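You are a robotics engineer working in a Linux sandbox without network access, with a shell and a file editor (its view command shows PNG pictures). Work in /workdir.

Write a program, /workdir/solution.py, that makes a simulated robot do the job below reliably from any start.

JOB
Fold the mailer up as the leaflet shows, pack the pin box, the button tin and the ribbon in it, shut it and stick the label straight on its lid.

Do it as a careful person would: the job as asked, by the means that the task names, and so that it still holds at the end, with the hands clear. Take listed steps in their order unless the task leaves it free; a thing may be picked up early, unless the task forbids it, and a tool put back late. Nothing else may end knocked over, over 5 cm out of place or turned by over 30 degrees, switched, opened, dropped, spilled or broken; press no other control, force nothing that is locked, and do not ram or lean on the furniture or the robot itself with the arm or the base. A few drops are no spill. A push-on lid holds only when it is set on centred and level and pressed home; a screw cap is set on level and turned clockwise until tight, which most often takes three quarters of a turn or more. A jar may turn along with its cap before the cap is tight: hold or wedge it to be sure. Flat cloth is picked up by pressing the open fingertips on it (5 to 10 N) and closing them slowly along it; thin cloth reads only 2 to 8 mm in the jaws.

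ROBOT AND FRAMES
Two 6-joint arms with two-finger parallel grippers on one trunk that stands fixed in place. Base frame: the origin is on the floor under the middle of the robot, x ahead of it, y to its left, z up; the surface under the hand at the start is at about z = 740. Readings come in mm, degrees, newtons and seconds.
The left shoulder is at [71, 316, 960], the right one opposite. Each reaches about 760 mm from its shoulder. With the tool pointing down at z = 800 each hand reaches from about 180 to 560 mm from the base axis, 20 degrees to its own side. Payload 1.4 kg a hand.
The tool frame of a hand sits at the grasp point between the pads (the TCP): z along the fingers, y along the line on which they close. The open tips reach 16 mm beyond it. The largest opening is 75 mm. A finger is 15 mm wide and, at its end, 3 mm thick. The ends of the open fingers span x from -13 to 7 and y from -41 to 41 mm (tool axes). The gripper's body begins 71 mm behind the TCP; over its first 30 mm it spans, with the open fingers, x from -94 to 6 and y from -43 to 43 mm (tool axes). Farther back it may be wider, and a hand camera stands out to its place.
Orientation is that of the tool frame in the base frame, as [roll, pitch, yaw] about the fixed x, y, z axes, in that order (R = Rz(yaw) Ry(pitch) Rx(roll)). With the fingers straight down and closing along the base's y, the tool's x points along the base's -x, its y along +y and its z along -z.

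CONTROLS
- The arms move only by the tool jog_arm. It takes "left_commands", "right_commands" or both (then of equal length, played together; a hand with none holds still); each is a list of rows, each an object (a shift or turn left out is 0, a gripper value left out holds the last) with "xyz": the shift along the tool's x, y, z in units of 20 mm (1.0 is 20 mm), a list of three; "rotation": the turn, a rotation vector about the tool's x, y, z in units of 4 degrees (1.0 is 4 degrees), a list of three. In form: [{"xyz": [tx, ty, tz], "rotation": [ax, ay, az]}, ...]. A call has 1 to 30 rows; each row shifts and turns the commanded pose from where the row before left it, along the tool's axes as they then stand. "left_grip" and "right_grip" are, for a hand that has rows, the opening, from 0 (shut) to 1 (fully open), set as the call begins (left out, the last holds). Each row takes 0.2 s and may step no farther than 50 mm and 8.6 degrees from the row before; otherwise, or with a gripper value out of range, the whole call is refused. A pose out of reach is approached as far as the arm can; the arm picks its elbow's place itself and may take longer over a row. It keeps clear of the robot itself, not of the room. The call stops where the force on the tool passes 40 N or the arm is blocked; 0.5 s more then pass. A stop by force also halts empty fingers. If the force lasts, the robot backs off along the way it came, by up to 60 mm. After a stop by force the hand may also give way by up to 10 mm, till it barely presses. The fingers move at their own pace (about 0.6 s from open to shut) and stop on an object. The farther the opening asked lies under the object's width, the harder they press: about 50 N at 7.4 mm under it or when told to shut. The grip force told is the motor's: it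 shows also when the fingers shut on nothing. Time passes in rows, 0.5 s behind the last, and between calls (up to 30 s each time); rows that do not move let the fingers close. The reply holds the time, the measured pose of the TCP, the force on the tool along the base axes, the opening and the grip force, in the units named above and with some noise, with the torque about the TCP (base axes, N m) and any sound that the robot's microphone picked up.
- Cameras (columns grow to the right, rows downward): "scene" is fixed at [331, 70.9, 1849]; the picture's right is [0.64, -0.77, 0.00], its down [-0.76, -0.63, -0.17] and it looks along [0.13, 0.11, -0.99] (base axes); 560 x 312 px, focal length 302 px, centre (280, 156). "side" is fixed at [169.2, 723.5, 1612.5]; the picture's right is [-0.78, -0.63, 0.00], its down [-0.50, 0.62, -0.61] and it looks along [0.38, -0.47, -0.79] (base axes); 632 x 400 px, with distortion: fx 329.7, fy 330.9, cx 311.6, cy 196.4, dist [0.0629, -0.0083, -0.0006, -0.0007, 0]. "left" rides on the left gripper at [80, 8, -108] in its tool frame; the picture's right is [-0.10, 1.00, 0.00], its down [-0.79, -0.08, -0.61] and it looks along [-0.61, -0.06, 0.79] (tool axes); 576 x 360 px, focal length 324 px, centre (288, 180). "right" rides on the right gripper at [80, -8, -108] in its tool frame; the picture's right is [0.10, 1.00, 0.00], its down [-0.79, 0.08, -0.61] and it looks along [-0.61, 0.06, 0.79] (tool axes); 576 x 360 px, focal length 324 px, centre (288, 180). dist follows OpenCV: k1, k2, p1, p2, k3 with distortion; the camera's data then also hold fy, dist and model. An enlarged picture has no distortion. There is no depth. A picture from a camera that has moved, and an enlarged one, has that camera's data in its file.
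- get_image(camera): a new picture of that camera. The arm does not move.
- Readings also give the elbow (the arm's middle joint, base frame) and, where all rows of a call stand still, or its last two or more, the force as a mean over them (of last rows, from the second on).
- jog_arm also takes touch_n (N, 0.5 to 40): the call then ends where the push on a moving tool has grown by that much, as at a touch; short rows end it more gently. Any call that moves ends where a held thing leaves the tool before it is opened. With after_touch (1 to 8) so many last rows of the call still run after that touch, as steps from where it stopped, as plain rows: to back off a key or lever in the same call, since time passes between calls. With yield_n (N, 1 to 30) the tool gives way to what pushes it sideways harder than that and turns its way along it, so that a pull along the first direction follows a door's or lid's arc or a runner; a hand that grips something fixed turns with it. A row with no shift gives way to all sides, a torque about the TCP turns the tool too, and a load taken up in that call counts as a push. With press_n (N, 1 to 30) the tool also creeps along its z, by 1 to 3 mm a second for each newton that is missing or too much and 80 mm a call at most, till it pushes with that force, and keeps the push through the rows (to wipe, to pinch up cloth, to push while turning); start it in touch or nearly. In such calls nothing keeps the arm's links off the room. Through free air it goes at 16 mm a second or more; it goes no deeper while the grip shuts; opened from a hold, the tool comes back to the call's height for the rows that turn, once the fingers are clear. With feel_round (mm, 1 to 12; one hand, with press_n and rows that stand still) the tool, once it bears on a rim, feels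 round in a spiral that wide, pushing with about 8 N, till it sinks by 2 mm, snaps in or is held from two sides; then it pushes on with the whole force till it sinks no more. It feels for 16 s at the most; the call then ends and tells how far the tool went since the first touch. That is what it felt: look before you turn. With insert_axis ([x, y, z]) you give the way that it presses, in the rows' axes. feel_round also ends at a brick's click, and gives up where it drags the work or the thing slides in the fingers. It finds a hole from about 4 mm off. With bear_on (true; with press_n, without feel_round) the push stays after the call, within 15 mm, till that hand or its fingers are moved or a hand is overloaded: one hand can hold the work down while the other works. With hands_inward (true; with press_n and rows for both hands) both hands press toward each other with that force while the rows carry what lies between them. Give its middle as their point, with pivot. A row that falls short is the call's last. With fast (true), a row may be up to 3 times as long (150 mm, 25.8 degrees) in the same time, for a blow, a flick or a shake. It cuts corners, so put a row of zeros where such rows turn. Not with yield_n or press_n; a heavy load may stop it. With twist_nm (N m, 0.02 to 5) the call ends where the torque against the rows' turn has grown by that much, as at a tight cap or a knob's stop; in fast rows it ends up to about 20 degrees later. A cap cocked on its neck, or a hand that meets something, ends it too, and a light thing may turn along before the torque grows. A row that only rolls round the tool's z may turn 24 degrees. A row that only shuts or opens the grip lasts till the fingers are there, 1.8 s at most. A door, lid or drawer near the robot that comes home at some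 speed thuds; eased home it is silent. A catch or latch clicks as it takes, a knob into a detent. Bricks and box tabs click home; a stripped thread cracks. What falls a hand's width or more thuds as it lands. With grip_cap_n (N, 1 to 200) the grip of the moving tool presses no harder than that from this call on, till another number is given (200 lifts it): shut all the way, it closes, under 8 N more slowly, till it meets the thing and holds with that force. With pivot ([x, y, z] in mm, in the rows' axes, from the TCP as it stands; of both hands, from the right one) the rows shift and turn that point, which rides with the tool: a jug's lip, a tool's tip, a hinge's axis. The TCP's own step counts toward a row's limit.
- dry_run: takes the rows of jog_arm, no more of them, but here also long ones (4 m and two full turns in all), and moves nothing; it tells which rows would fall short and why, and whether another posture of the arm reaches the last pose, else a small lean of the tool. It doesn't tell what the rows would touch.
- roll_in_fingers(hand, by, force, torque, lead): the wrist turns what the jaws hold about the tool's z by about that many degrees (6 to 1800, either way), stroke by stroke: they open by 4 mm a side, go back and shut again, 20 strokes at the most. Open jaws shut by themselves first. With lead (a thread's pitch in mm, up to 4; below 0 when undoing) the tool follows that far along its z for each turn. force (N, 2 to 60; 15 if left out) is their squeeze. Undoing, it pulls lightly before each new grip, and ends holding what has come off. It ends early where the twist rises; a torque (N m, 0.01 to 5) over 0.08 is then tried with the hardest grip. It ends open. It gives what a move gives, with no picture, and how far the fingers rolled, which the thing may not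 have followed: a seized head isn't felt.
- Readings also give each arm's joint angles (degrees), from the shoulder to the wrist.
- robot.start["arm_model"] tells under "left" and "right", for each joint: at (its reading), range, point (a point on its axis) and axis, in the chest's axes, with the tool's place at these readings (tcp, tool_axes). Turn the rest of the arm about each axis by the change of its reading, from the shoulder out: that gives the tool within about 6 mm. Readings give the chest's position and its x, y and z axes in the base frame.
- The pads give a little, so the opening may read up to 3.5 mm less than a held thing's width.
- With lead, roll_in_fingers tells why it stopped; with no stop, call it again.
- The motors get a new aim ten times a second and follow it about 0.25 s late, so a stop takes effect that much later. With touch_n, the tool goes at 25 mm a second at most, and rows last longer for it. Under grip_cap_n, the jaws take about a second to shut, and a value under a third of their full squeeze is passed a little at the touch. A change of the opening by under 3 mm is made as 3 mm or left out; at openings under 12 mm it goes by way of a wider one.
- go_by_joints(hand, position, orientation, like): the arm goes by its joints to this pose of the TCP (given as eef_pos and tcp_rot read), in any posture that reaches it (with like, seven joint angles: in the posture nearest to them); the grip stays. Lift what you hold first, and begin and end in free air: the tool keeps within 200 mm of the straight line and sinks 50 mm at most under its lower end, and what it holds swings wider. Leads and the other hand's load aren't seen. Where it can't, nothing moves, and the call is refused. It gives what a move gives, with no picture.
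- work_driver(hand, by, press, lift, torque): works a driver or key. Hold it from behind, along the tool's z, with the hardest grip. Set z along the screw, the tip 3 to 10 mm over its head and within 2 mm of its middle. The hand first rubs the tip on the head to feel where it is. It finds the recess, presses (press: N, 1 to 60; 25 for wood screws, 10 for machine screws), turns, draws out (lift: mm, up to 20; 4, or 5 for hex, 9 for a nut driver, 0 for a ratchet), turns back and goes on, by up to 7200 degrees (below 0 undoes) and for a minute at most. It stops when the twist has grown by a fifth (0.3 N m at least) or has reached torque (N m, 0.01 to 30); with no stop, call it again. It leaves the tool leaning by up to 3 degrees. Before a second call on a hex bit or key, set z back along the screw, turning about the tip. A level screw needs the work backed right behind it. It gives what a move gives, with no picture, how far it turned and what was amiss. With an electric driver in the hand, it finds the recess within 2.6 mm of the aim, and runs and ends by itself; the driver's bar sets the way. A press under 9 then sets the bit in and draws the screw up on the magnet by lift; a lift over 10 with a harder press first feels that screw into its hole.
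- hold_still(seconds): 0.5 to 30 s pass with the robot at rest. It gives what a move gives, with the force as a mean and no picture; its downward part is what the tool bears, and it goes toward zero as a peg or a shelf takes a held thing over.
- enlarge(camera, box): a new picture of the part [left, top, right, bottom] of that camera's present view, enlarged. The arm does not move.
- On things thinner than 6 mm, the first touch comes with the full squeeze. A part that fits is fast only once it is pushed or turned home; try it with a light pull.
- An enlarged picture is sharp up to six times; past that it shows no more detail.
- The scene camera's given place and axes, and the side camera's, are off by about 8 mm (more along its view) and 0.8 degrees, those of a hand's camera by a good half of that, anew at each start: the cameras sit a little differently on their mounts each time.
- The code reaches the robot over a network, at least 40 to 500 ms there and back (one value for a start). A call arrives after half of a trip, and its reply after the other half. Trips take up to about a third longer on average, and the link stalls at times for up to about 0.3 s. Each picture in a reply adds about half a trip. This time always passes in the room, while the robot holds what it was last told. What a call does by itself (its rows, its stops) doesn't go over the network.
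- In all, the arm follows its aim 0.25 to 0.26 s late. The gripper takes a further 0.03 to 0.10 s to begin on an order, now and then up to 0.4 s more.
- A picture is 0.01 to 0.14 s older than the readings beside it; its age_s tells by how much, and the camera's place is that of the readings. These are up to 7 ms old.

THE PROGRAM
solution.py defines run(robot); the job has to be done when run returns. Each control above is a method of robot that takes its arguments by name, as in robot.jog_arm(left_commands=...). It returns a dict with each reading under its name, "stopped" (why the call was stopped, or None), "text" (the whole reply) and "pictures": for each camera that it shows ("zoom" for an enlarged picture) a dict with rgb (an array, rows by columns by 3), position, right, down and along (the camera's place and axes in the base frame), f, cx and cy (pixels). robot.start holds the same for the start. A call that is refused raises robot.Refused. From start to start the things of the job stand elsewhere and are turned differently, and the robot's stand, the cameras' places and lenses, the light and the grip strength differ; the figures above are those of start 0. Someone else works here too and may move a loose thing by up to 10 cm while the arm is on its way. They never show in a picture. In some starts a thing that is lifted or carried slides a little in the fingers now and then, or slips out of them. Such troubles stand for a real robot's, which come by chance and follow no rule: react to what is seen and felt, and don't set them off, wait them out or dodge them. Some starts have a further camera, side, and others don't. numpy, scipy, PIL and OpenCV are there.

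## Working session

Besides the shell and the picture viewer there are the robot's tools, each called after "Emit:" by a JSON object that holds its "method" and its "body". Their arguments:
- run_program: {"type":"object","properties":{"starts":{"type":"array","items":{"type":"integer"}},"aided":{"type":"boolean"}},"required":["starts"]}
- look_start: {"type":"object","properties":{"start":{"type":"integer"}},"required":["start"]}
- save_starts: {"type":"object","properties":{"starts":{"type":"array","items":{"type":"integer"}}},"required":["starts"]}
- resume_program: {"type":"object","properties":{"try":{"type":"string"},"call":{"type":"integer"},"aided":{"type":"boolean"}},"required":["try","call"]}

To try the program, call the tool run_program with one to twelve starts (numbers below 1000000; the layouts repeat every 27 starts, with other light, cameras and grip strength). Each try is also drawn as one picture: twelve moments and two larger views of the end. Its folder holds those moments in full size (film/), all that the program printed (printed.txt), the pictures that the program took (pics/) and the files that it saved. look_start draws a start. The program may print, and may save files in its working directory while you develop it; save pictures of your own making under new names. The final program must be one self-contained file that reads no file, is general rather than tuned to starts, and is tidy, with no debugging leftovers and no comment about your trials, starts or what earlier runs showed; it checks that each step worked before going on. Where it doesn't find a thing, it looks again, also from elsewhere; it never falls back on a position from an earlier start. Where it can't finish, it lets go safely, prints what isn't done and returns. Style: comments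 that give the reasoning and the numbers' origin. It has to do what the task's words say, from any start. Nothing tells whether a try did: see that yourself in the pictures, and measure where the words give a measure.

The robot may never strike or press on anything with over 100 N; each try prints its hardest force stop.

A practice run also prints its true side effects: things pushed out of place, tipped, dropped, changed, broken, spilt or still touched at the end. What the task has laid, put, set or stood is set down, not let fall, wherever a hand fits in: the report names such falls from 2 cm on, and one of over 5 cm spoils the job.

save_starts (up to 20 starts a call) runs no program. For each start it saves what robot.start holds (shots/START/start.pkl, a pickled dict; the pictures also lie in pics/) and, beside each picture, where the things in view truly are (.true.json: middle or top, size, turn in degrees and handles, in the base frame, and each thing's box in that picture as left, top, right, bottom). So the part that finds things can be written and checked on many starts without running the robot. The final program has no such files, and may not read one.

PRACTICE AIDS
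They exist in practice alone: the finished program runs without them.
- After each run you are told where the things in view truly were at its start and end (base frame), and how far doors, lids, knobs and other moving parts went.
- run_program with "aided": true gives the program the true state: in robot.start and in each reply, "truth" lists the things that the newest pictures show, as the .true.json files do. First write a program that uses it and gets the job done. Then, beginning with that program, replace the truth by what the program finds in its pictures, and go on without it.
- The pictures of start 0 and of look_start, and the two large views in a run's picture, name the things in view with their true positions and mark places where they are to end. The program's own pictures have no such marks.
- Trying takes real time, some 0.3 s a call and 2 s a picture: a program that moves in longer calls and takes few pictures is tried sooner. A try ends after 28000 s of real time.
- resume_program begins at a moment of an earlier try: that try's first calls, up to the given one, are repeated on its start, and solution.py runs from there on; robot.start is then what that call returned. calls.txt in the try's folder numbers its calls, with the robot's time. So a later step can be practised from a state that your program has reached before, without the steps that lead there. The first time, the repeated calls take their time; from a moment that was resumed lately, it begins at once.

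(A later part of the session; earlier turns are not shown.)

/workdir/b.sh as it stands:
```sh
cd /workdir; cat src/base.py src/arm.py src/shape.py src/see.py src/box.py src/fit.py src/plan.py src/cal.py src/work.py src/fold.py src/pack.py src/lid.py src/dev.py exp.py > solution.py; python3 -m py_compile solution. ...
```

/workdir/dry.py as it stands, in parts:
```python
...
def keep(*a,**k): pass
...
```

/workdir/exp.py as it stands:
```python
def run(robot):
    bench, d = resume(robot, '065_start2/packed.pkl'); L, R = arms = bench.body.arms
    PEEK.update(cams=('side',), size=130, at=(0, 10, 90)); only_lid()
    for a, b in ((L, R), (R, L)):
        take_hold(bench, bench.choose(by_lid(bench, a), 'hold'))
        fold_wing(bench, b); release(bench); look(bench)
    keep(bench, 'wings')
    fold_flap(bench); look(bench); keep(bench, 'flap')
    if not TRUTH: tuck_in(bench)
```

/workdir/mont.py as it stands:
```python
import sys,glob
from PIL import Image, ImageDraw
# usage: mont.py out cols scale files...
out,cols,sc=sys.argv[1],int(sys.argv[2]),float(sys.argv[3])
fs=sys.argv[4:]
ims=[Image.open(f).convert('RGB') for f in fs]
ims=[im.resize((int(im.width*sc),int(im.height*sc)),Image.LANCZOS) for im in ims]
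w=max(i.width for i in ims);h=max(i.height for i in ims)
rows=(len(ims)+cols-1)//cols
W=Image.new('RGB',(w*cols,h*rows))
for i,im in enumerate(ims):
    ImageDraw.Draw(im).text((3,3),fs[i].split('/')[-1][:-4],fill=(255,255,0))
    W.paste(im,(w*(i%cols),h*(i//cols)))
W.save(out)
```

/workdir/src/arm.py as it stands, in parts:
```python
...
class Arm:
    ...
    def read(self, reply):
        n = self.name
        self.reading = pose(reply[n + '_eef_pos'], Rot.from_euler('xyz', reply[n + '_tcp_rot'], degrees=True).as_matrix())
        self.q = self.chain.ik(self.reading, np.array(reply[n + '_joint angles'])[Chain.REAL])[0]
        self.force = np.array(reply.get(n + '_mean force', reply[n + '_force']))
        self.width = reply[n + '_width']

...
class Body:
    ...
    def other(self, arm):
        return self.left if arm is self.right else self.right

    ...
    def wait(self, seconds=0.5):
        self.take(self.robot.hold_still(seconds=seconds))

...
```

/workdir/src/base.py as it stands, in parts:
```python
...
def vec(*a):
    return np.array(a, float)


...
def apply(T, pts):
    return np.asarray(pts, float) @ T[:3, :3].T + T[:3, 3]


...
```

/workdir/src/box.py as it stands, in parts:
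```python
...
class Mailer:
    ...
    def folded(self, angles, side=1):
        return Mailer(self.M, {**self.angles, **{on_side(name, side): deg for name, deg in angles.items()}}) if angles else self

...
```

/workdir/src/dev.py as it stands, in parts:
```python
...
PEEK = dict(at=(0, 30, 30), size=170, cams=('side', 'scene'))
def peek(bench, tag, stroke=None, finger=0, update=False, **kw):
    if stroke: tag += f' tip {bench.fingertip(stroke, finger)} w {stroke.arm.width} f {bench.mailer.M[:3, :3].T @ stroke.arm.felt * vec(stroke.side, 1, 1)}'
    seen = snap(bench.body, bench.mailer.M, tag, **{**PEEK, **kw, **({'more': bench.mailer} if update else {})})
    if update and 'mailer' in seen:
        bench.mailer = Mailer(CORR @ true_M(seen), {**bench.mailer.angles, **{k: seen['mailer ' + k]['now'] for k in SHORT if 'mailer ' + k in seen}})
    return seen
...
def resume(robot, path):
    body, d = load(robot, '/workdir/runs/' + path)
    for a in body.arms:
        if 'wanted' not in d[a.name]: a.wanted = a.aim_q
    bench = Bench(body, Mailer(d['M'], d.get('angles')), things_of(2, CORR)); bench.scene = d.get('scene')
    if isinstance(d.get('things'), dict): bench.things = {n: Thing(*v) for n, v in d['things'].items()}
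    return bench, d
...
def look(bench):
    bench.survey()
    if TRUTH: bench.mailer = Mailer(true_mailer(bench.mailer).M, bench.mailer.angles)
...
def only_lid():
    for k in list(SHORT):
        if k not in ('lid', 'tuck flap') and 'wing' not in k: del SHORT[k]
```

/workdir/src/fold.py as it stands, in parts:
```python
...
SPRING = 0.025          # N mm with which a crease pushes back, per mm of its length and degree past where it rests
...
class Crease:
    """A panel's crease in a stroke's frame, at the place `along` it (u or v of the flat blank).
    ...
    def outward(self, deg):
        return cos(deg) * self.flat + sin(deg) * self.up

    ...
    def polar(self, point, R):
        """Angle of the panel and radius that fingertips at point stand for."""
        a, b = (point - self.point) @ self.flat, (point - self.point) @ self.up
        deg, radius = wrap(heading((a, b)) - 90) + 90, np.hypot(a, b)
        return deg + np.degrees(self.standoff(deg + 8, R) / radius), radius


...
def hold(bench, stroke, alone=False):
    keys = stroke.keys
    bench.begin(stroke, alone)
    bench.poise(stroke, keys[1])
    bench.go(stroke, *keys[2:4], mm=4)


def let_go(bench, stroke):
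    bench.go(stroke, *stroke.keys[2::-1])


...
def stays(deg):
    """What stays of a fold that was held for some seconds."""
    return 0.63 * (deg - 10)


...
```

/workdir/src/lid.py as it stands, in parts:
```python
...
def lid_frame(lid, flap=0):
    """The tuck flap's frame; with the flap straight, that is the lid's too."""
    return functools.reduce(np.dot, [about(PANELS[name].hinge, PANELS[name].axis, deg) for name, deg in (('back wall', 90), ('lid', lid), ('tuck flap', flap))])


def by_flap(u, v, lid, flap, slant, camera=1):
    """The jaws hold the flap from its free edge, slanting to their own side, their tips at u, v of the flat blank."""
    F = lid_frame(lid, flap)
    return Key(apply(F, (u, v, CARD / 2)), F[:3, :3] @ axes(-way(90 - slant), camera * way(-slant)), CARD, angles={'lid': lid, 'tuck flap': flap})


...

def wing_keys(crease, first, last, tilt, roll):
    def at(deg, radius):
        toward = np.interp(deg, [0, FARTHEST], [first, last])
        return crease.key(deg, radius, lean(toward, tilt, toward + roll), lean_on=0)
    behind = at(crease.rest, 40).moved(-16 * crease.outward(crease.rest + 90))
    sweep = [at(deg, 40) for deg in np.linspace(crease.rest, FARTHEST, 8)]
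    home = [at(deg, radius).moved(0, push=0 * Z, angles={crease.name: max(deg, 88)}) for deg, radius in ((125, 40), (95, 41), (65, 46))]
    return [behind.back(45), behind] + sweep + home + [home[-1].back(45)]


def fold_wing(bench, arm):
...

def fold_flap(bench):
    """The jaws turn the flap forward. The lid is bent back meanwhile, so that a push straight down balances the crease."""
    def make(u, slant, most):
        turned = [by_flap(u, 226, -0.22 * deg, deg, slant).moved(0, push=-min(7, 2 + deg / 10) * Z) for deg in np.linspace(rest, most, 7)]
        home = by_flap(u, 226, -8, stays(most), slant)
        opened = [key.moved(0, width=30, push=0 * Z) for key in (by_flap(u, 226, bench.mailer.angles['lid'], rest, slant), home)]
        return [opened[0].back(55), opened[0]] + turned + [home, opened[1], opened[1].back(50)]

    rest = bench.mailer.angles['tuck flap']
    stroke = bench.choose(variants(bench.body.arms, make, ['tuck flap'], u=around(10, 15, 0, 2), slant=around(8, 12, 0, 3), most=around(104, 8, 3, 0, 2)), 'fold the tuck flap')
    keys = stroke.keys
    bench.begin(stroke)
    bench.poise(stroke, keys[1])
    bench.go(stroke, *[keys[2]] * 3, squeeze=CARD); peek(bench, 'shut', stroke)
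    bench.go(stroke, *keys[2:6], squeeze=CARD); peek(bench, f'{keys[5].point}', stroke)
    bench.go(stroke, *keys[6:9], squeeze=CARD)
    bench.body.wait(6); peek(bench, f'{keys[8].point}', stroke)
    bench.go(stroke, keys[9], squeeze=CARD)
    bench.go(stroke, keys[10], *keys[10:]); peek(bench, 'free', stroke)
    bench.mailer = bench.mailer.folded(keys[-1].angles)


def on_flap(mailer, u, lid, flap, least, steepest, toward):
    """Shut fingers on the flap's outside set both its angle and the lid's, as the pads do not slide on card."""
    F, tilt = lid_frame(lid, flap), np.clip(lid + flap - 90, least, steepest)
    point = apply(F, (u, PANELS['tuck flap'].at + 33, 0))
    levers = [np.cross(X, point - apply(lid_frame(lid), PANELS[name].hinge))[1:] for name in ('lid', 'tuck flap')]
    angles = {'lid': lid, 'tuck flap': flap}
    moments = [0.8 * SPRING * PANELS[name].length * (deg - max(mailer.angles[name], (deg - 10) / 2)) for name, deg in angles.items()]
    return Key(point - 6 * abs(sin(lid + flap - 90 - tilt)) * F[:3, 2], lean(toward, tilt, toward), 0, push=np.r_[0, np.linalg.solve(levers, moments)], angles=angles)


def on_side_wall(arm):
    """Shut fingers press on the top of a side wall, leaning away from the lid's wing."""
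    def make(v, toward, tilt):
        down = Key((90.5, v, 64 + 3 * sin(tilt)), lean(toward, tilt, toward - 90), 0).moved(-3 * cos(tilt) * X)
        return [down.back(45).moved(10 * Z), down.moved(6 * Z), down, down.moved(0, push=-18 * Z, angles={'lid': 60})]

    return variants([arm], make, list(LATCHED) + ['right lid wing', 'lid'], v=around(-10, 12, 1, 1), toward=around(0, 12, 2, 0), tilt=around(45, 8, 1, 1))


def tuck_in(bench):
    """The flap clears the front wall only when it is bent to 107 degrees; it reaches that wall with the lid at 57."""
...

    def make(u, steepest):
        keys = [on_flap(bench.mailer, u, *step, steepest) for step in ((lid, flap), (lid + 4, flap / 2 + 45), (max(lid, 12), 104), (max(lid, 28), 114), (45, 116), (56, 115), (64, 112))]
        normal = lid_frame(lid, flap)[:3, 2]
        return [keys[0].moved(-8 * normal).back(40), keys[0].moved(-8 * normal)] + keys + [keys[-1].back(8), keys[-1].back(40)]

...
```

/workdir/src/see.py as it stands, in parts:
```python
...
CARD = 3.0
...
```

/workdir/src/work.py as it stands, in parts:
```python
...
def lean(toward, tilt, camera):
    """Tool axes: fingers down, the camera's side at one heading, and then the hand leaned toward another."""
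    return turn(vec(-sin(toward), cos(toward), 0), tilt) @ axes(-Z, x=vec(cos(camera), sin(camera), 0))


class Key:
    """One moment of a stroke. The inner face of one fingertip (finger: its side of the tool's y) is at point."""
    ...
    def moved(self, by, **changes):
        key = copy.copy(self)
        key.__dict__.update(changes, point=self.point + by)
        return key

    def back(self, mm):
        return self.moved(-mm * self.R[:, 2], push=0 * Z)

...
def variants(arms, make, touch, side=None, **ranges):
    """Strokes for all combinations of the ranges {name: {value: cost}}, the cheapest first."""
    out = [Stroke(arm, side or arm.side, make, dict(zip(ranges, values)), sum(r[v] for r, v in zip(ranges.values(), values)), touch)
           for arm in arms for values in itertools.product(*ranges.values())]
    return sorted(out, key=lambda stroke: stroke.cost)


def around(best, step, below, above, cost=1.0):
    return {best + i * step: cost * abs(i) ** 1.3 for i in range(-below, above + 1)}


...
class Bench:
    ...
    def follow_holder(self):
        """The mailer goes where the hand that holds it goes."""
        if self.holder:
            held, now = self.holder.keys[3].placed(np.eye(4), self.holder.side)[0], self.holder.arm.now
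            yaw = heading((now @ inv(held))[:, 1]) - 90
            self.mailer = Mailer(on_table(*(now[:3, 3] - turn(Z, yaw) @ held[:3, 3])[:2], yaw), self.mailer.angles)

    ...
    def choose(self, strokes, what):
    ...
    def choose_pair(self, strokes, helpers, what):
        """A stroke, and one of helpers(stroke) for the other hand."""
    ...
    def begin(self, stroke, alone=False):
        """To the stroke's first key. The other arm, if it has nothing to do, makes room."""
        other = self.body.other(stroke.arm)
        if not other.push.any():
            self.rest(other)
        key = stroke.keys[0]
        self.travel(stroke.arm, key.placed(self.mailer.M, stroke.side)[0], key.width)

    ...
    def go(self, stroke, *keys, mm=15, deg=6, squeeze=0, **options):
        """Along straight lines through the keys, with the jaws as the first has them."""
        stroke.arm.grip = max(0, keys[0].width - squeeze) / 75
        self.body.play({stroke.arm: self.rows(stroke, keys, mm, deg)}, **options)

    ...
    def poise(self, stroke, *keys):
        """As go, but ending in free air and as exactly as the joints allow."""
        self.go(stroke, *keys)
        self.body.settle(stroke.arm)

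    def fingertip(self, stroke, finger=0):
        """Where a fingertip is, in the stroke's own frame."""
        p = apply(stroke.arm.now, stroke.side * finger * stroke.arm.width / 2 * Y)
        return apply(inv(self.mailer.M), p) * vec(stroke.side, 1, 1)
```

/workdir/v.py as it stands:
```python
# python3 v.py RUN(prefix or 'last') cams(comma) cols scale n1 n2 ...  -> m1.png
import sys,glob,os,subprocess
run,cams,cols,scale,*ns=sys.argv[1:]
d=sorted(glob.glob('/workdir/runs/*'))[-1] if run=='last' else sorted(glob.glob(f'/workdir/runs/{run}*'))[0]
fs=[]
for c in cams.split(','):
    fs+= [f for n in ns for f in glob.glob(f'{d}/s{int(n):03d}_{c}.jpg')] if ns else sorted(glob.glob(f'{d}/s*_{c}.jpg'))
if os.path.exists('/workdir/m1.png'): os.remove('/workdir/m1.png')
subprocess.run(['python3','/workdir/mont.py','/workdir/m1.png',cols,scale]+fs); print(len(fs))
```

```bash
cd /workdir && python3 - <<'E'
p='src/lid.py'; s=open(p).read()
a=s.index("def wing_keys"); b=s.index("def fold_flap")
s=s[:a]+'''def fold_wing(bench, arm, goal=156):
    """Shut fingers sweep a wing in. It has to stay within a few degrees of square, or it lands on the side wall or
    on the contents; its crease has no stop, so the last degrees are made in small steps."""
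    name = 'right lid wing'
    crease = Crease(bench.mailer, name, arm.side, 157, depth=10)

    def make(first, last, tilt, roll):
        def at(deg, radius, share=0):
            toward = np.interp(deg, [0, goal], [first, last])
            key = crease.key(deg, radius, lean(toward, tilt, toward + roll))
            return key.moved(0, push=share * key.push)
        behind = at(crease.rest, 40).moved(-16 * crease.outward(crease.rest + 90))
        sweep = [at(deg, 41, 0.45) for deg in np.linspace(crease.rest, goal - 8, 8)]
        home = [at(deg, radius).moved(0, angles={name: max(deg, 92)}) for deg, radius in ((125, 40), (95, 41), (65, 46))]
        return [behind.back(45), behind] + sweep + home + [home[-1].back(45)]

    stroke = bench.choose(variants([arm], make, [name], first=around(0, 10, 1, 1), last=around(-25, 10, 2, 1),
                                   tilt=around(60, 8, 2, 1), roll=around(0, 30, 3, 0)), 'fold the ' + name)
    keys = stroke.keys
    bench.begin(stroke)
    bench.poise(stroke, keys[1])
    bench.go(stroke, *keys[2:10], mm=10)
    key = keys[9]
    for _ in range(9):
        bench.follow_holder()
        short = goal - crease.polar(bench.fingertip(stroke), key.R)[0]; peek(bench, f'est {goal - short:.0f}', stroke)
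        if short < 2:
            break
        key = key.moved(0, push=key.push + np.clip(short / 12, 0.25, 0.8) * crease.outward(goal + 80))
        bench.go(stroke, key, key)
    bench.body.wait(6)
    bench.go(stroke, *keys[10:], mm=10)
    bench.mailer = bench.mailer.folded({name: 92}, arm.side)


'''+s[b:]
s=s.replace("by_flap(u, 226, -0.22 * deg, deg, slant).moved(0, push=-min(7, 2 + deg / 10) * Z)","by_flap(u, 226, deg / 25, deg, slant).moved(0, push=-deg / 25 * Z)")
s=s.replace("by_flap(u, 226, -8, stays","by_flap(u, 226, 0, stays").replace("around(104, 8, 3, 0, 2)","around(96, 8, 3, 0, 2)")
s=s.replace("The lid is bent back meanwhile, so that a push straight down balances the crease.","They bear down a little, so that the mailer stays in place.")
a=s.index("    def make(u, steepest):")
s=s[:a]+'''    def make(u, toward, steepest):
        steps = ((lid, flap), (lid + 4, flap / 2 + 45), (max(lid, 12), 100), (max(lid, 28), 112), (45, 115), (56, 115), (64, 112))
        keys = [on_flap(bench.mailer, u, *step, 30, steepest, toward) for step in steps]
        near, free = keys[0].moved(-9 * lid_frame(lid, flap)[:3, 2]), keys[-1].back(14)
        return [near.back(30), near] + keys + [free, free.moved(60 * Z)] + [on_lid(u, deg, force, toward) for deg, force in ((48, 0), (62, 1), (76, 3), (90, 4), (90, 14), (70, 0))]

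    stroke, holder = bench.choose_pair(variants(bench.body.arms, make, ['tuck flap', 'front wall', 'lid'], u=around(-30, 15, 0, 2), toward=around(-75, 12, 0, 3), steepest=around(60, 8, 1, 1)),
                                       lambda stroke: on_side_wall(bench.body.other(stroke.arm)), 'tuck the flap in')
    keys = stroke.keys
    hold(bench, holder); peek(bench, f'{holder.keys[3].point}', holder)
    bench.begin(stroke)
    bench.poise(stroke, keys[1])
    for key in keys[2:]:
        bench.go(stroke, key, mm=8); peek(bench, f'{key.point} {key.push}', stroke)
    bench.mailer = bench.mailer.folded({'lid': 90, 'tuck flap': 90})
    let_go(bench, holder)
'''
s=s.replace("def on_side_wall(arm):",'''def on_lid(u, lid, force, toward):
    """Shut fingers bear on the lid near its free edge."""
    return Key(apply(lid_frame(lid), (u, 188, -4)), lean(toward, 36, toward), 0, push=-force * Z, angles={'lid': max(lid, 60), 'tuck flap': 100})


def on_side_wall(arm):''').replace("0.8 * SPRING *","0.65 * SPRING *")
open(p,'w').write(s)
E
sed -i 's/    if not TRUTH: tuck_in(bench)/    tuck_in(bench); look(bench); keep(bench, "shut")/' exp.py
sh b.sh && python3 dry.py
```

```text
  * hold left {'u': 55, 'slant': 25} {}
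  * fold the right lid wing right {'first': 0, 'last': -25, 'tilt': 60, 'roll': 0} {}
  * hold right {'u': 55, 'slant': 25} {'reach': 9}
  * fold the right lid wing left {'first': 0, 'last': -25, 'tilt': 60, 'roll': 0} {}
  * fold the tuck flap left {'u': 10, 'slant': 32, 'most': 80} {'aim': 11, 'reach': 3, 'card': 15}
  * tuck the flap in left {'u': -30, 'toward': -51, 'steepest': 60} {}
  * tuck the flap in right {'v': -10, 'toward': 0, 'tilt': 45} {}
dry ok 4.1 s
```

```bash
cd /workdir && sed -i 's|by_flap(u, 226, deg / 25, deg, slant)|by_flap(u, 226, -deg / 14, deg, slant)|' src/lid.py && sh b.sh && python3 dry.py | grep flap
```

```text
  * fold the tuck flap left {'u': 10, 'slant': 32, 'most': 88} {'card': 15, 'reach': 12}
  * tuck the flap in left {'u': -30, 'toward': -51, 'steepest': 60} {}
  * tuck the flap in right {'v': -10, 'toward': 0, 'tilt': 45} {}
```

Emit:
{"method": "resume_program", "body": {"try": "065_start2", "call": 639, "aided": true}}

```text
start 2: the program ran to its end; ended at 1451 s after 147 calls; force stops 0; side effects: none; picture: runs/067_start2/film.png
truly, at the start (base frame, mm): mailer middle [342.0, -5.0, 741.0], turned -86.0 degrees; pin box middle [394.0, 351.0, 756.0], turned 142.0 degrees; mailer inside top [346.0, -5.0, 743.0], turned -86.0 degrees; button tin middle [448.0, 407.0, 756.0], turned 124.0 degrees; ribbon middle [339.0, 294.0, 756.0], turned 156.0 degrees; label middle [576.0, -270.0, 815.0], turned -113.0 degrees; mailer front wall middle [263.0, -11.0, 741.0], turned to 0.0 degrees (shut 90.0, open 0.0); mailer right front ear middle [273.0, -122.0, 741.0], turned to -0.0 degrees (shut 90.0, open 0.0); mailer right outer wall middle [351.0, -129.0, 741.0], turned to -0.0 degrees (shut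 90.0, open 0.0); mailer left front ear middle [256.0, 100.0, 741.0], turned to -0.0 degrees (shut 90.0, open 0.0); mailer back wall middle [422.0, 1.0, 741.0], turned to -0.0 degrees (shut 90.0, open 0.0); mailer right wall top middle [354.0, -162.0, 741.0], turned to -0.0 degrees (shut 90.0, open 0.0); mailer left outer wall middle [333.0, 119.0, 741.0], turned to -0.0 degrees (shut 90.0, open 0.0); mailer right back ear middle [428.0, -110.0, 741.0], turned to 0.0 degrees (shut 90.0, open 0.0); mailer right inner wall middle [356.0, -195.0, 741.0], turned to -0.0 degrees (shut 90.0, open 0.0); mailer left wall top middle [330.0, 153.0, 741.0], turned to -0.0 degrees (shut 90.0, open 0.0)
truly, at the end (base frame, mm): mailer middle [409.0, -17.0, 741.0], turned -88.0 degrees; pin box middle [403.0, -72.0, 751.0], turned -178.0 degrees; button tin middle [390.0, 40.0, 751.0], turned -173.0 degrees; ribbon middle [411.0, -19.0, 751.0], turned 99.0 degrees; label middle [576.0, -270.0, 815.0], turned -113.0 degrees; parts board middle [394.0, 350.0, 744.0], turned 136.0 degrees; mailer right wall top middle [412.0, -107.0, 802.0], turned to 93.5 degrees (shut 90.0, open 0.0); mailer right lid wing middle [409.0, -98.0, 813.0], turned to 92.4 degrees (shut 90.0, open 0.0); mailer left wall top middle [406.0, 73.0, 803.0], turned to 82.5 degrees (shut 90.0, open 0.0); mailer left lid wing middle [403.0, 65.0, 813.0], turned to 89.2 degrees (shut 90.0, open 0.0); mailer right outer wall middle [412.0, -110.0, 772.0], turned to 89.6 degrees (shut 90.0, open 0.0); mailer right inner wall middle [412.0, -103.0, 772.0], turned to 85.9 degrees (shut 90.0, open 0.0); mailer left outer wall middle [406.0, 77.0, 772.0], turned to 89.6 degrees (shut 90.0, open 0.0); mailer tuck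 flap middle [355.0, -19.0, 863.0], turned to 29.0 degrees (shut 90.0, open 0.0)
truly, parts that move: mailer front wall turns from 90 (shut) to 0 (open) degrees: 0 at the start, 0 to 90.1 on the way, 89.9 at the end; mailer right front ear turns from 90 (shut) to 0 (open) degrees: -0 at the start, -0 to 89.4 on the way, 89.4 at the end; mailer right outer wall turns from 90 (shut) to 0 (open) degrees: -0 at the start, -0 to 89.8 on the way, 89.6 at the end; mailer left front ear turns from 90 (shut) to 0 (open) degrees: -0 at the start, -0 to -0 on the way, -0 at the end; mailer back wall turns from 90 (shut) to 0 (open) degrees: -0 at the start, -0 to 91.3 on the way, 90.4 at the end; mailer right wall top turns from 90 (shut) to 0 (open) degrees: -0 at the start, -0 to 94.9 on the way, 93.5 at the end; mailer left outer wall turns from 90 (shut) to 0 (open) degrees: -0 at the start, -0 to 89.6 on the way, 89.6 at the end; mailer right back ear turns from 90 (shut) to 0 (open) degrees: 0 at the start, 0 to 89.4 on the way, 89.4 at the end
=1 T=42 rw=92 lw=89 | M 3.3 18.9 -0.1 
<729> at [412. -20.] -88 err 0.3 0.9 -0.3 tip 0 | T=47(42) rw=93 lw=90
SAVED flap call 730
  * tuck the flap in left {'u': -30, 'toward': -75, 'steepest': 60} {'aim': 11}
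  * tuck the flap in right {'v': -10, 'toward': 0, 'tilt': 45} {}
[739] [ 88.4 -10.   66.1] tip [ 88.1 -10.5  65. ] w 0.0 f [  0.5  -0.1 -17.6]: LID=1 T=42 rw=92 lw=89 | M -0.4 0.0 -0.1 
[749] [-30.   34.3 186.1] [ 0. -0. -0.] tip [-28.6  36.3 180.9] w 0.0 f [ 0.3 -0.8  1.6]: LID=1 T=42 rw=92 lw=89 | M -0.3 0.0 -0.1 
[751] [-30.   16.6 174.3] [ 0.   0.5 -2. ] tip [-27.5  24.9 170.5] w 0.0 f [ 0.4 -1.4  0.2]: LID=9 T=42 rw=92 lw=89 | M -0.3 -0.0 -0.1 
[753] [-30.   -2.2 145.2] [ 0.   1.9 -3.6] tip [-29.4  22.9 159. ] w 0.0 f [-0.3 -1.1 -4.1]: LID=17 T=42 rw=92 lw=89 | M -0.2 0.1 -0.2 
[755] [-30.  -18.  122.1] [ 0.   3.1 -3.5] tip [-28.9   8.  151.7] w 0.0 f [-1.  -0.1 -5.6]: LID=29 T=42 rw=92 lw=89 | M -0.2 -0.0 -0.1 
[757] [-30.  -31.9  99.5] [ 0.   4.  -2.8] tip [-31.  -18.1 107.4] w 0.0 f [ 1.5 -1.3 -0.6]: LID=61 T=41 rw=92 lw=89 | M -0.2 0.0 -0.1 
[759] [-30.  -38.5  83.6] [ 0.   4.4 -2.1] tip [-28.9 -18.9  99.4] w 0.0 f [ 0.9 -1.5 -1.1]: LID=67 T=41 rw=92 lw=89 | M -0.1 0.1 -0.2 
[761] [-30.  -42.8  71.5] [ 0.   4.5 -1.6] tip [-26.2 -21.4  89.2] w 0.0 f [ 0.5 -1.6 -1.1]: LID=75 T=41 rw=92 lw=89 | M -0.2 0.1 -0.2 
[763] [-26.9 -54.5  78.5] [0. 0. 0.] tip [-29.3 -48.5  86.5] w 0.0 f [-0.6 -0.1 -2.1]: LID=79 T=41 rw=92 lw=89 | M -0.2 0.0 -0.1 
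[765] [-26.9 -54.5 138.5] [0. 0. 0.] tip [-26.  -52.6 136.8] w 0.0 f [-0.1 -0.6 -0.2]: LID=46 T=41 rw=92 lw=89 | M -0.2 0.1 -0.1 
[767] [-30.   -5.3 118.8] [0. 0. 0.] tip [-32.4 -19.2 124.9] w 0.0 f [-0.7  3.6 -3.4]: LID=56 T=42 rw=92 lw=89 | M -0.3 0.0 -0.1 
[769] [-30.  -17.3 104. ] [-0. -0. -1.] tip [-33.1 -30.3 109.1] w 0.0 f [-0.2  3.1 -3.3]: LID=67 T=42 rw=92 lw=89 | M -0.4 0.1 -0.1 
[771] [-30.  -25.4  86.7] [-0. -0. -3.] tip [-33.6 -41.2  75.8] w 0.0 f [ 1.   1.8 -1.5]: LID=86 T=42 rw=92 lw=89 | M -0.3 -0.0 -0.1 
[773] [-30. -29.  68.] [-0. -0. -4.] tip [-33.5 -40.3  73.5] w 0.0 f [-1.3  4.2 -8.6]: LID=88 T=24 rw=92 lw=89 | M -0.3 0.1 -0.2 
[775] [-30. -29.  68.] [ -0.  -0. -14.] tip [-35.5 -40.3  74.2] w 0.0 f [ -0.7   3.5 -18.3]: LID=89 T=14 rw=92 lw=89 | M -0.3 0.1 -0.2 
[777] [-30.  -22.4  94.3] [0. 0. 0.] tip [-33.5 -24.4  90.2] w 0.0 f [0.5 0.3 0.9]: LID=74 T=29 rw=92 lw=89 | M -0.3 0.1 -0.2 
<785> at [407. -32.] -88 err 11.5 -3.8 -0.5 tip 1 | LID=91(53) T=85(29) rw=93 lw=90
SAVED shut call 786
```

```bash
cd /workdir && head -24 runs/067_start2/printed.txt | cut -c1-150; python3 v.py last side 4 0.6 739 749 751 753 755 757 761 765
```

```text
  * hold left {'u': 55, 'slant': 25} {}
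  * fold the right lid wing right {'first': 0, 'last': -25, 'tilt': 60, 'roll': 0} {}
[659] est 150 tip [ 50.2  22.2 108.1] w 0.0 f [-0.5  1.1  0.2]: rw=150 | M 0.8 -0.4 -0.2 
[661] est 152 tip [ 49.4  23.9 110. ] w 0.0 f [-0.4  1.2  0.4]: rw=153 | M 0.8 -0.4 -0.2 
[663] est 155 tip [ 49.2  25.8 111.5] w 0.0 f [-0.6  1.3 -0.1]: rw=155 | M 0.8 -0.4 -0.2 
<674> at [394. -17.] -89 err -0.2 2.6 -0.6 tip 0 | LID=-3 rw=92
  * hold right {'u': 55, 'slant': 35} {'card': 14}
  * fold the right lid wing left {'first': 0, 'last': -25, 'tilt': 60, 'roll': 0} {}
[692] est 149 tip [ 50.8  20.8 106.3] w 0.0 f [0.1 0.6 0.8]: rw=92 lw=146 | M 1.3 -0.7 -0.2 
[694] est 154 tip [ 49.8  24.1 109.9] w 0.0 f [-0.5  1.1  0.1]: rw=92 lw=150 | M 1.3 -0.8 -0.2 
<705> at [395. -18.] -88 err 0.9 2.9 0.1 tip 1 | LID=-3 rw=93 lw=91
SAVED wings call 706
  * fold the tuck flap left {'u': 10, 'slant': 32, 'most': 88} {'card': 9, 'reach': 12}
[716] shut tip [ 10.   49.7 177.9] w 2.0 f [-0.4  0.4 -1.2]: LID=-0 rw=92 lw=89 | M 0.6 -0.0 -0.1 
[718] [ 10.   40.5 173.3] tip [  6.6  36.9 172.4] w 2.0 f [ 0.1  1.3 -1.8]: LID=10 T=29 rw=92 lw=89 | M 4.5 19.8 -0.8 
[721] [ 10.   38.6 160. ] tip [  6.4  36.2 159.8] w 2.0 f [ 0.7  0.3 -3.2]: LID=8 T=73 rw=92 lw=89 | M 4.6 22.8 -0.8 
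[724] free tip [ 34.7   2.9 196.7] w 30.0 f [ 1.4 -2.5  1.6]: LID=1 T=42 rw=92 lw=89 | M 3.3 18.9 -0.1 
<729> at [412. -20.] -88 err 0.3 0.9 -0.3 tip 0 | T=47(42) rw=93 lw=90
SAVED flap call 730
  * tuck the flap in left {'u': -30, 'toward': -75, 'steepest': 60} {'aim': 11}
  * tuck the flap in right {'v': -10, 'toward': 0, 'tilt': 45} {}
[739] [ 88.4 -10.   66.1] tip [ 88.1 -10.5  65. ] w 0.0 f [  0.5  -0.1 -17.6]: LID=1 T=42 rw=92 lw=89 | M -0.4 0.0 -0.1 
[749] [-30.   34.3 186.1] [ 0. -0. -0.] tip [-28.6  36.3 180.9] w 0.0 f [ 0.3 -0.8  1.6]: LID=1 T=42 rw=92 lw=89 | M -0.3 0.0 -0.1 
[751] [-30.   16.6 174.3] [ 0.   0.5 -2. ] tip [-27.5  24.9 170.5] w 0.0 f [ 0.4 -1.4  0.2]: LID=9 T=42 rw=92 lw=89 | M -0.3 -0.0 -0.1 
8
```

View /workdir/m1.png

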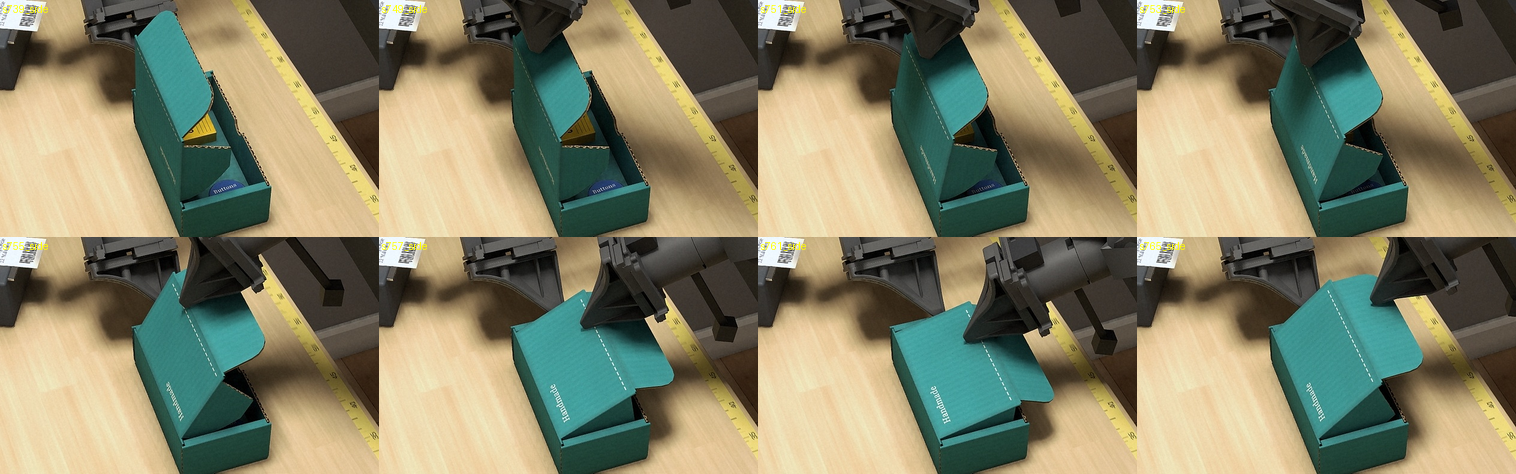

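```bash
cd /workdir
python3 - <<'E'
p='src/lid.py'; s=open(p).read()
a=s.index("def fold_flap"); b=s.index("def on_flap")
s=s[:a]+'''def fold_flap(bench):
    """The jaws turn the flap forward. The hand can go no lower than level, so the lid is bent back meanwhile."""
    def make(u, slant, most):
        turned = [by_flap(u, 226, -0.28 * deg, deg, slant).moved(0, push=vec(0, 1, -2) * deg / 55) for deg in np.linspace(rest, most, 7)]
        home = by_flap(u, 226, 0, stays(most), slant)
        opened = [key.moved(0, width=30, push=0 * Z) for key in (by_flap(u, 226, bench.mailer.angles['lid'], rest, slant), home)]
        return [opened[0].back(55), opened[0]] + turned + [home, opened[1], opened[1].back(50)]

    rest = bench.mailer.angles['tuck flap']
    stroke, holder = bench.choose_pair(variants(bench.body.arms, make, ['tuck flap'], u=around(10, 15, 0, 2), slant=around(8, 12, 0, 3), most=around(116, 8, 2, 0, 2)),
                                       lambda stroke: on_side_wall(bench.body.other(stroke.arm)), 'fold the tuck flap')
    keys = stroke.keys
    hold(bench, holder)
    bench.begin(stroke)
    bench.poise(stroke, keys[1])
    bench.go(stroke, *[keys[2]] * 3, squeeze=CARD)
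    bench.go(stroke, *keys[2:9], squeeze=CARD)
    bench.body.wait(7); peek(bench, f'{keys[8].point}', stroke)
    bench.go(stroke, keys[9], squeeze=CARD)
    bench.go(stroke, keys[10], *keys[10:]); peek(bench, 'free', stroke)
    let_go(bench, holder)
    bench.mailer = bench.mailer.folded(keys[-1].angles)


'''+s[b:]
s=s.replace("PANELS['tuck flap'].at + 33","PANELS['tuck flap'].at + 37")
s=s.replace("steps = ((lid, flap), (lid + 4, flap / 2 + 45), (max(lid, 12), 100), (max(lid, 28), 112), (45, 115), (56, 115), (64, 112))",
"steps = [(lid, flap)] + [(min(lid + lead, 45), flap + t * (115 - flap)) for lead, t in ((12, 0.1), (22, 0.3), (30, 0.6), (36, 0.9))] + [(45, 115), (56, 115), (65, 112)]")
s=s.replace("u=around(-30, 15, 0, 2), toward","u=around(0, 15, 1, 1, 3), toward")
s=s.replace("[free, free.moved(60 * Z)] + [on_lid(u, deg, force, toward) for deg, force in ((48, 0),","[free, free.moved(75 * Z)] + [on_lid(u, deg, force, toward) for deg, force in ((42, 0),")
open(p,'w').write(s)
E
cat > exp.py <<'E'
def run(robot):
    bench, d = resume(robot, '067_start2/wings.pkl'); L, R = arms = bench.body.arms
    PEEK.update(cams=('side',), size=110, at=(0, 0, 90)); only_lid()
    fold_flap(bench); look(bench); keep(bench, 'flap')
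    tuck_in(bench); look(bench); keep(bench, "shut")
E
sh b.sh && python3 dry.py
```

```text
  * fold the tuck flap left {'u': 10, 'slant': 32, 'most': 116} {'card': 7, 'reach': 7}
  * fold the tuck flap right {'v': -10, 'toward': 0, 'tilt': 45} {}
  * tuck the flap in left {'u': 0, 'toward': -51, 'steepest': 60} {}
  * tuck the flap in right {'v': -10, 'toward': 0, 'tilt': 45} {}
dry ok 5.2 s
```

Emit:
{"method": "resume_program", "body": {"try": "067_start2", "call": 706, "aided": true}}

```text
start 2: the program ran to its end; ended at 1478 s after 86 calls; force stops 0; side effects: none; picture: runs/068_start2/film.png
truly, at the start (base frame, mm): mailer middle [342.0, -5.0, 741.0], turned -86.0 degrees; pin box middle [394.0, 351.0, 756.0], turned 142.0 degrees; mailer inside top [346.0, -5.0, 743.0], turned -86.0 degrees; button tin middle [448.0, 407.0, 756.0], turned 124.0 degrees; ribbon middle [339.0, 294.0, 756.0], turned 156.0 degrees; label middle [576.0, -270.0, 815.0], turned -113.0 degrees; mailer front wall middle [263.0, -11.0, 741.0], turned to 0.0 degrees (shut 90.0, open 0.0); mailer right front ear middle [273.0, -122.0, 741.0], turned to -0.0 degrees (shut 90.0, open 0.0); mailer right outer wall middle [351.0, -129.0, 741.0], turned to -0.0 degrees (shut 90.0, open 0.0); mailer left front ear middle [256.0, 100.0, 741.0], turned to -0.0 degrees (shut 90.0, open 0.0); mailer back wall middle [422.0, 1.0, 741.0], turned to -0.0 degrees (shut 90.0, open 0.0); mailer right wall top middle [354.0, -162.0, 741.0], turned to -0.0 degrees (shut 90.0, open 0.0); mailer left outer wall middle [333.0, 119.0, 741.0], turned to -0.0 degrees (shut 90.0, open 0.0); mailer right back ear middle [428.0, -110.0, 741.0], turned to 0.0 degrees (shut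 90.0, open 0.0); mailer right inner wall middle [356.0, -195.0, 741.0], turned to -0.0 degrees (shut 90.0, open 0.0); mailer left wall top middle [330.0, 153.0, 741.0], turned to -0.0 degrees (shut 90.0, open 0.0)
truly, at the end (base frame, mm): mailer middle [395.0, -10.0, 741.0], turned -91.0 degrees; pin box middle [392.0, -64.0, 751.0], turned 179.0 degrees; mailer inside top [399.0, -10.0, 743.0], turned -91.0 degrees; button tin middle [383.0, 46.0, 751.0], turned -174.0 degrees; ribbon middle [401.0, -12.0, 751.0], turned 97.0 degrees; label middle [576.0, -270.0, 815.0], turned -113.0 degrees; parts board middle [394.0, 350.0, 744.0], turned 136.0 degrees; mailer right lid wing middle [424.0, -92.0, 851.0], turned to 92.4 degrees (shut 90.0, open 0.0); mailer right wall top middle [394.0, -100.0, 802.0], turned to 93.4 degrees (shut 90.0, open 0.0); mailer left lid wing middle [428.0, 78.0, 850.0], turned to 71.9 degrees (shut 90.0, open 0.0); mailer left wall top middle [397.0, 80.0, 803.0], turned to 82.6 degrees (shut 90.0, open 0.0); mailer right outer wall middle [394.0, -104.0, 772.0], turned to 89.5 degrees (shut 90.0, open 0.0); mailer right inner wall middle [394.0, -96.0, 772.0], turned to 85.9 degrees (shut 90.0, open 0.0); mailer left outer wall middle [397.0, 83.0, 772.0], turned to 89.6 degrees (shut 90.0, open 0.0); mailer tuck flap middle [425.0, -11.0, 908.0], turned to 67.3 degrees (shut 90.0, open 0.0)
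truly, parts that move: mailer front wall turns from 90 (shut) to 0 (open) degrees: 0 at the start, 0 to 90 on the way, 89.3 at the end; mailer right front ear turns from 90 (shut) to 0 (open) degrees: -0 at the start, -0 to 89.7 on the way, 89.4 at the end; mailer right outer wall turns from 90 (shut) to 0 (open) degrees: -0 at the start, -0 to 90.4 on the way, 89.5 at the end; mailer left front ear turns from 90 (shut) to 0 (open) degrees: -0 at the start, -0 to -0 on the way, -0 at the end; mailer back wall turns from 90 (shut) to 0 (open) degrees: -0 at the start, -0 to 91.3 on the way, 89.3 at the end; mailer right wall top turns from 90 (shut) to 0 (open) degrees: -0 at the start, -0 to 95 on the way, 93.4 at the end; mailer left outer wall turns from 90 (shut) to 0 (open) degrees: -0 at the start, -0 to 89.6 on the way, 89.6 at the end; mailer right back ear turns from 90 (shut) to 0 (open) degrees: 0 at the start, 0 to 0 on the way, 0 at the end
33> at [394. -18.] -88 err 1.3 2.0 0.2 tip 3 | LID=-5(-8) T=68 rw=93 lw=91
SAVED flap call 734
  * tuck the flap in left {'u': 0, 'toward': -51, 'steepest': 60} {}
  * tuck the flap in right {'v': -10, 'toward': 0, 'tilt': 45} {}
[743] [ 88.4 -10.   66.1] tip [ 89.2 -10.2  64.8] w 0.0 f [  0.3  -0.4 -17.9]: LID=-8 T=68 rw=92 | M 0.2 0.1 0.3 
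[753] [  0.   27.6 179.6] [ 0. -0. -0.] tip [ -1.6  32.1 181.2] w 0.0 f [ 0.4 -0.7  0.4]: LID=-7 T=68 rw=92 lw=89 | M 0.1 0.1 0.3 
[755] [  0.    2.3 168.7] [ 0.  -0.1 -0.3] tip [ -1.6   8.8 171.4] w 0.0 f [ 0.4 -1.2  0.1]: LID=-2 T=81 rw=92 lw=89 | M 0.0 0.1 0.4 
[757] [  0.  -15.5 151.2] [ 0.   0.3 -0.9] tip [ -2.   -8.9 154.5] w 0.0 f [-0.3 -0.1 -1.9]: LID=8 T=91 rw=92 lw=89 | M 0.2 0.2 0.3 
[759] [  0.  -23.3 130.9] [ 0.   1.  -1.6] tip [ -2.1 -14.  136.1] w 0.0 f [-0.3  0.1 -2.4]: LID=13 T=108 rw=92 lw=89 | M 0.1 0.2 0.3 
[761] [  0.  -24.  116.2] [ 0.   1.9 -2.1] tip [  8.3 -21.5 110.7] w 0.0 f [ 0.2  0.2 -0.2]: LID=1 T=68 rw=92 lw=89 | M 0.0 0.1 0.4 
[763] [  0.  -33.2  95.8] [ 0.   2.6 -2. ] tip [ 11.3 -28.8  86.8] w 0.0 f [ 0.8 -0.8  1. ]: LID=1 T=68 rw=92 lw=89 | M 0.0 0.1 0.4 
[765] [  0.  -39.2  79.6] [ 0.   2.9 -1.6] tip [ 10.4 -30.7  76.3] w 0.0 f [ 1.1 -1.4  1.9]: LID=1 rw=92 lw=89 | M -0.0 -0.0 0.5 
[767] [  0.  -43.3  65.9] [ 0.   2.9 -1.2] tip [  8.5 -35.1  64.5] w 0.0 f [-0.6  0.6 -0.5]: LID=1 rw=92 lw=89 | M -0.0 -0.0 0.5 
[769] [  7.6 -52.7  72.9] [0. 0. 0.] tip [  8.3 -50.5  71.4] w 0.0 f [ 0.2 -1.4  1.3]: LID=1 rw=92 lw=89 | M -0.0 -0.0 0.5 
[771] [  7.6 -52.7 147.9] [0. 0. 0.] tip [  8.8 -50.9 148.1] w 0.0 f [-0.7  0.1 -0.5]: LID=1 T=68 rw=92 lw=89 | M 0.0 0.1 0.4 
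[773] [  0.    0.9 124.1] [0. 0. 0.] tip [ -1.8  -0.1 123.2] w 0.0 f [ 0.7 -0.2  0.8]: LID=-6 T=68 rw=92 lw=89 | M 0.0 0.1 0.4 
[775] [  0.  -17.3 104. ] [-0. -0. -1.] tip [  0.7 -18.6 102.1] w 0.0 f [-0.2  0.4 -1. ]: LID=-3 T=68 rw=92 lw=89 | M 0.1 0.1 0.3 
[777] [  0.  -25.4  86.7] [-0. -0. -3.] tip [  6.  -34.5  75.6] w 0.0 f [-0.1  0.3 -1.4]: LID=-2 T=85 rw=92 | M 0.0 0.1 0.4 
[779] [  0. -29.  68.] [-0. -0. -4.] tip [  7.6 -38.3  57.8] w 0.0 f [-0.8  1.1 -3.7]: rw=92 | M 0.0 -0.0 0.5 
[781] [  0. -29.  68.] [ -0.  -0. -14.] tip [  7.8 -36.6  56.1] w 0.0 f [  1.2  -1.3 -10.5]: rw=92 | M 0.0 -0.0 0.5 
[783] [  0.  -22.4  94.3] [0. 0. 0.] tip [ -0.5 -25.2  91.2] w 0.0 f [ 1.  -0.8  1.7]: LID=-2 T=68 rw=92 lw=89 | M 0.1 0.1 0.4 
<791> at [398. -19.] -91 err 6.1 1.9 -0.1 tip 1 | LID=89(-2) T=87(67) rw=93 lw=91(72)
SAVED shut call 792
```

```bash
cd /workdir && head -5 runs/068_start2/printed.txt | cut -c1-150
python3 - <<'E'
p='src/lid.py'; s=open(p).read()
s=s.replace("PANELS['tuck flap'].at + 37","PANELS['tuck flap'].at + 24")
s=s.replace("((12, 0.1), (22, 0.3), (30, 0.6), (36, 0.9))] + [(45, 115), (56, 115), (65, 112)]","((10, 0.3), (20, 0.6), (30, 0.9))] + [(42, 120), (56, 118), (71, 108)]").replace("(115 - flap)","(120 - flap)")
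s=s.replace('''    for key in keys[2:]:
        bench.go(stroke, key, mm=8); peek(bench, f'{key.point} {key.push}', stroke)
''','''    for part in (keys[2:7], keys[7:9], keys[9:11], keys[11:16], keys[16:]):
        bench.go(stroke, *part, mm=8); key = part[-1]; peek(bench, f'{key.point} {key.push}', stroke)
''').replace("0.65 * SPRING","0.6 * SPRING")
open(p,'w').write(s)
E
cat > exp.py <<'E'
def run(robot):
    bench, d = resume(robot, '068_start2/flap.pkl'); L, R = arms = bench.body.arms
    PEEK.update(cams=('side',), size=110, at=(0, 0, 90)); only_lid()
    tuck_in(bench); look(bench); keep(bench, "shut")
E
sh b.sh && python3 dry.py
```

```text
  * fold the tuck flap left {'u': 10, 'slant': 32, 'most': 116} {'reach': 7, 'card': 7}
  * fold the tuck flap right {'v': -10, 'toward': 0, 'tilt': 45} {}
[722] [ 10.   79.1 145. ] tip [  9.6  81.  146.2] w 2.0 f [ 0.6  0.5 -4. ]: LID=-25 T=115 rw=92 lw=89 | M 0.5 0.5 0.0 
[725] free tip [ 34.5  -9.1 182.3] w 30.0 f [-0.   0.3 -0.5]: LID=-8 T=68 rw=92 lw=89 | M 0.3 0.1 0.4 
<733> at [394. -18.] -88 err 1.3 2.0 0.2 tip 3 | LID=-5(-8) T=68 rw=93 lw=91
  * tuck the flap in left {'u': 0, 'toward': -51, 'steepest': 60} {}
  * tuck the flap in right {'v': -10, 'toward': 0, 'tilt': 45} {}
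dry ok 1.3 s
```

Emit:
{"method": "resume_program", "body": {"try": "068_start2", "call": 734, "aided": true}}

```text
start 2: the program ran to its end; ended at 1464 s after 37 calls; force stops 0; side effects: none; picture: runs/069_start2/film.png
truly, at the start (base frame, mm): mailer middle [342.0, -5.0, 741.0], turned -86.0 degrees; pin box middle [394.0, 351.0, 756.0], turned 142.0 degrees; mailer inside top [346.0, -5.0, 743.0], turned -86.0 degrees; button tin middle [448.0, 407.0, 756.0], turned 124.0 degrees; ribbon middle [339.0, 294.0, 756.0], turned 156.0 degrees; label middle [576.0, -270.0, 815.0], turned -113.0 degrees; mailer front wall middle [263.0, -11.0, 741.0], turned to 0.0 degrees (shut 90.0, open 0.0); mailer right front ear middle [273.0, -122.0, 741.0], turned to -0.0 degrees (shut 90.0, open 0.0); mailer right outer wall middle [351.0, -129.0, 741.0], turned to -0.0 degrees (shut 90.0, open 0.0); mailer left front ear middle [256.0, 100.0, 741.0], turned to -0.0 degrees (shut 90.0, open 0.0); mailer back wall middle [422.0, 1.0, 741.0], turned to -0.0 degrees (shut 90.0, open 0.0); mailer right wall top middle [354.0, -162.0, 741.0], turned to -0.0 degrees (shut 90.0, open 0.0); mailer left outer wall middle [333.0, 119.0, 741.0], turned to -0.0 degrees (shut 90.0, open 0.0); mailer right back ear middle [428.0, -110.0, 741.0], turned to 0.0 degrees (shut 90.0, open 0.0); mailer right inner wall middle [356.0, -195.0, 741.0], turned to -0.0 degrees (shut 90.0, open 0.0); mailer left wall top middle [330.0, 153.0, 741.0], turned to -0.0 degrees (shut 90.0, open 0.0)
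truly, at the end (base frame, mm): mailer middle [394.0, -12.0, 741.0], turned -90.0 degrees; pin box middle [391.0, -66.0, 751.0], turned 180.0 degrees; mailer inside top [398.0, -12.0, 743.0], turned -90.0 degrees; button tin middle [382.0, 45.0, 751.0], turned -174.0 degrees; ribbon middle [400.0, -13.0, 751.0], turned 98.0 degrees; label middle [576.0, -270.0, 815.0], turned -113.0 degrees; parts board middle [394.0, 350.0, 744.0], turned 136.0 degrees; mailer right lid wing middle [424.0, -93.0, 851.0], turned to 92.4 degrees (shut 90.0, open 0.0); mailer right wall top middle [394.0, -102.0, 802.0], turned to 93.6 degrees (shut 90.0, open 0.0); mailer left lid wing middle [425.0, 77.0, 851.0], turned to 71.9 degrees (shut 90.0, open 0.0); mailer left wall top middle [394.0, 79.0, 803.0], turned to 82.5 degrees (shut 90.0, open 0.0); mailer right outer wall middle [394.0, -105.0, 772.0], turned to 89.6 degrees (shut 90.0, open 0.0); mailer right inner wall middle [394.0, -98.0, 772.0], turned to 85.7 degrees (shut 90.0, open 0.0); mailer left outer wall middle [394.0, 82.0, 772.0], turned to 89.6 degrees (shut 90.0, open 0.0); mailer tuck flap middle [424.0, -12.0, 908.0], turned to 68.1 degrees (shut 90.0, open 0.0)
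truly, parts that move: mailer front wall turns from 90 (shut) to 0 (open) degrees: 0 at the start, 0 to 90 on the way, 89.3 at the end; mailer right front ear turns from 90 (shut) to 0 (open) degrees: -0 at the start, -0 to 89.4 on the way, 89.4 at the end; mailer right outer wall turns from 90 (shut) to 0 (open) degrees: -0 at the start, -0 to 90.4 on the way, 89.6 at the end; mailer left front ear turns from 90 (shut) to 0 (open) degrees: -0 at the start, -0 to -0 on the way, -0 at the end; mailer back wall turns from 90 (shut) to 0 (open) degrees: -0 at the start, -0 to 90.7 on the way, 89 at the end; mailer right wall top turns from 90 (shut) to 0 (open) degrees: -0 at the start, -0 to 95 on the way, 93.6 at the end; mailer left outer wall turns from 90 (shut) to 0 (open) degrees: -0 at the start, -0 to 89.6 on the way, 89.6 at the end; mailer right back ear turns from 90 (shut) to 0 (open) degrees: 0 at the start, 0 to 0 on the way, 0 at the end
  * tuck the flap in left {'u': 0, 'toward': -51, 'steepest': 60} {}
  * tuck the flap in right {'v': -10, 'toward': 0, 'tilt': 45} {}
[744] [ 88.4 -10.   66.1] tip [89.3 -7.3 64.6] w 0.0 f [ -0.1  -0.5 -18.3]: LID=-8 T=68 rw=92 | M 0.2 0.1 0.3 
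[754] [  0.  -24.6 111.1] [ 0.   4.  -3.5] tip [ 19.1 -20.6  95.4] w 0.0 f [-0.4  0.6 -0.5]: LID=2 T=69 rw=92 lw=89 | M 0.3 0.2 0.3 
[756] [  0.  -45.7  69.5] [ 0.   3.7 -1.4] tip [  8.9 -32.1  70.8] w 0.0 f [ 1.2 -1.7  2.6]: LID=2 rw=92 lw=89 | M 0.1 -0.0 0.5 
[758] [  7.6 -55.1 151.5] [0. 0. 0.] tip [  9.6 -53.5 150.2] w 0.0 f [ 0.1 -0.8 -0. ]: LID=2 T=69 rw=92 lw=89 | M 0.1 0.0 0.4 
[760] [  0. -29.  68.] [ -0.  -0. -14.] tip [  7.8 -37.2  54.3] w 0.0 f [  0.7  -1.1 -11.2]: rw=92 | M 0.1 -0.0 0.5 
[762] [  0.  -22.4  94.3] [0. 0. 0.] tip [ -0.7 -23.4  90.1] w 0.0 f [ 0.5 -0.6  1.4]: LID=-2 T=69 rw=92 lw=89 | M 0.2 0.1 0.4 
<770> at [398. -17.] -90 err 1.6 2.2 -0.2 tip 0 | LID=89(-2) T=87(68) rw=93 lw=91(72)
SAVED shut call 771
```

```bash
cd /workdir && python3 v.py 068 side 3 0.8 753 755 757 759 761 763
```

```text
6
```

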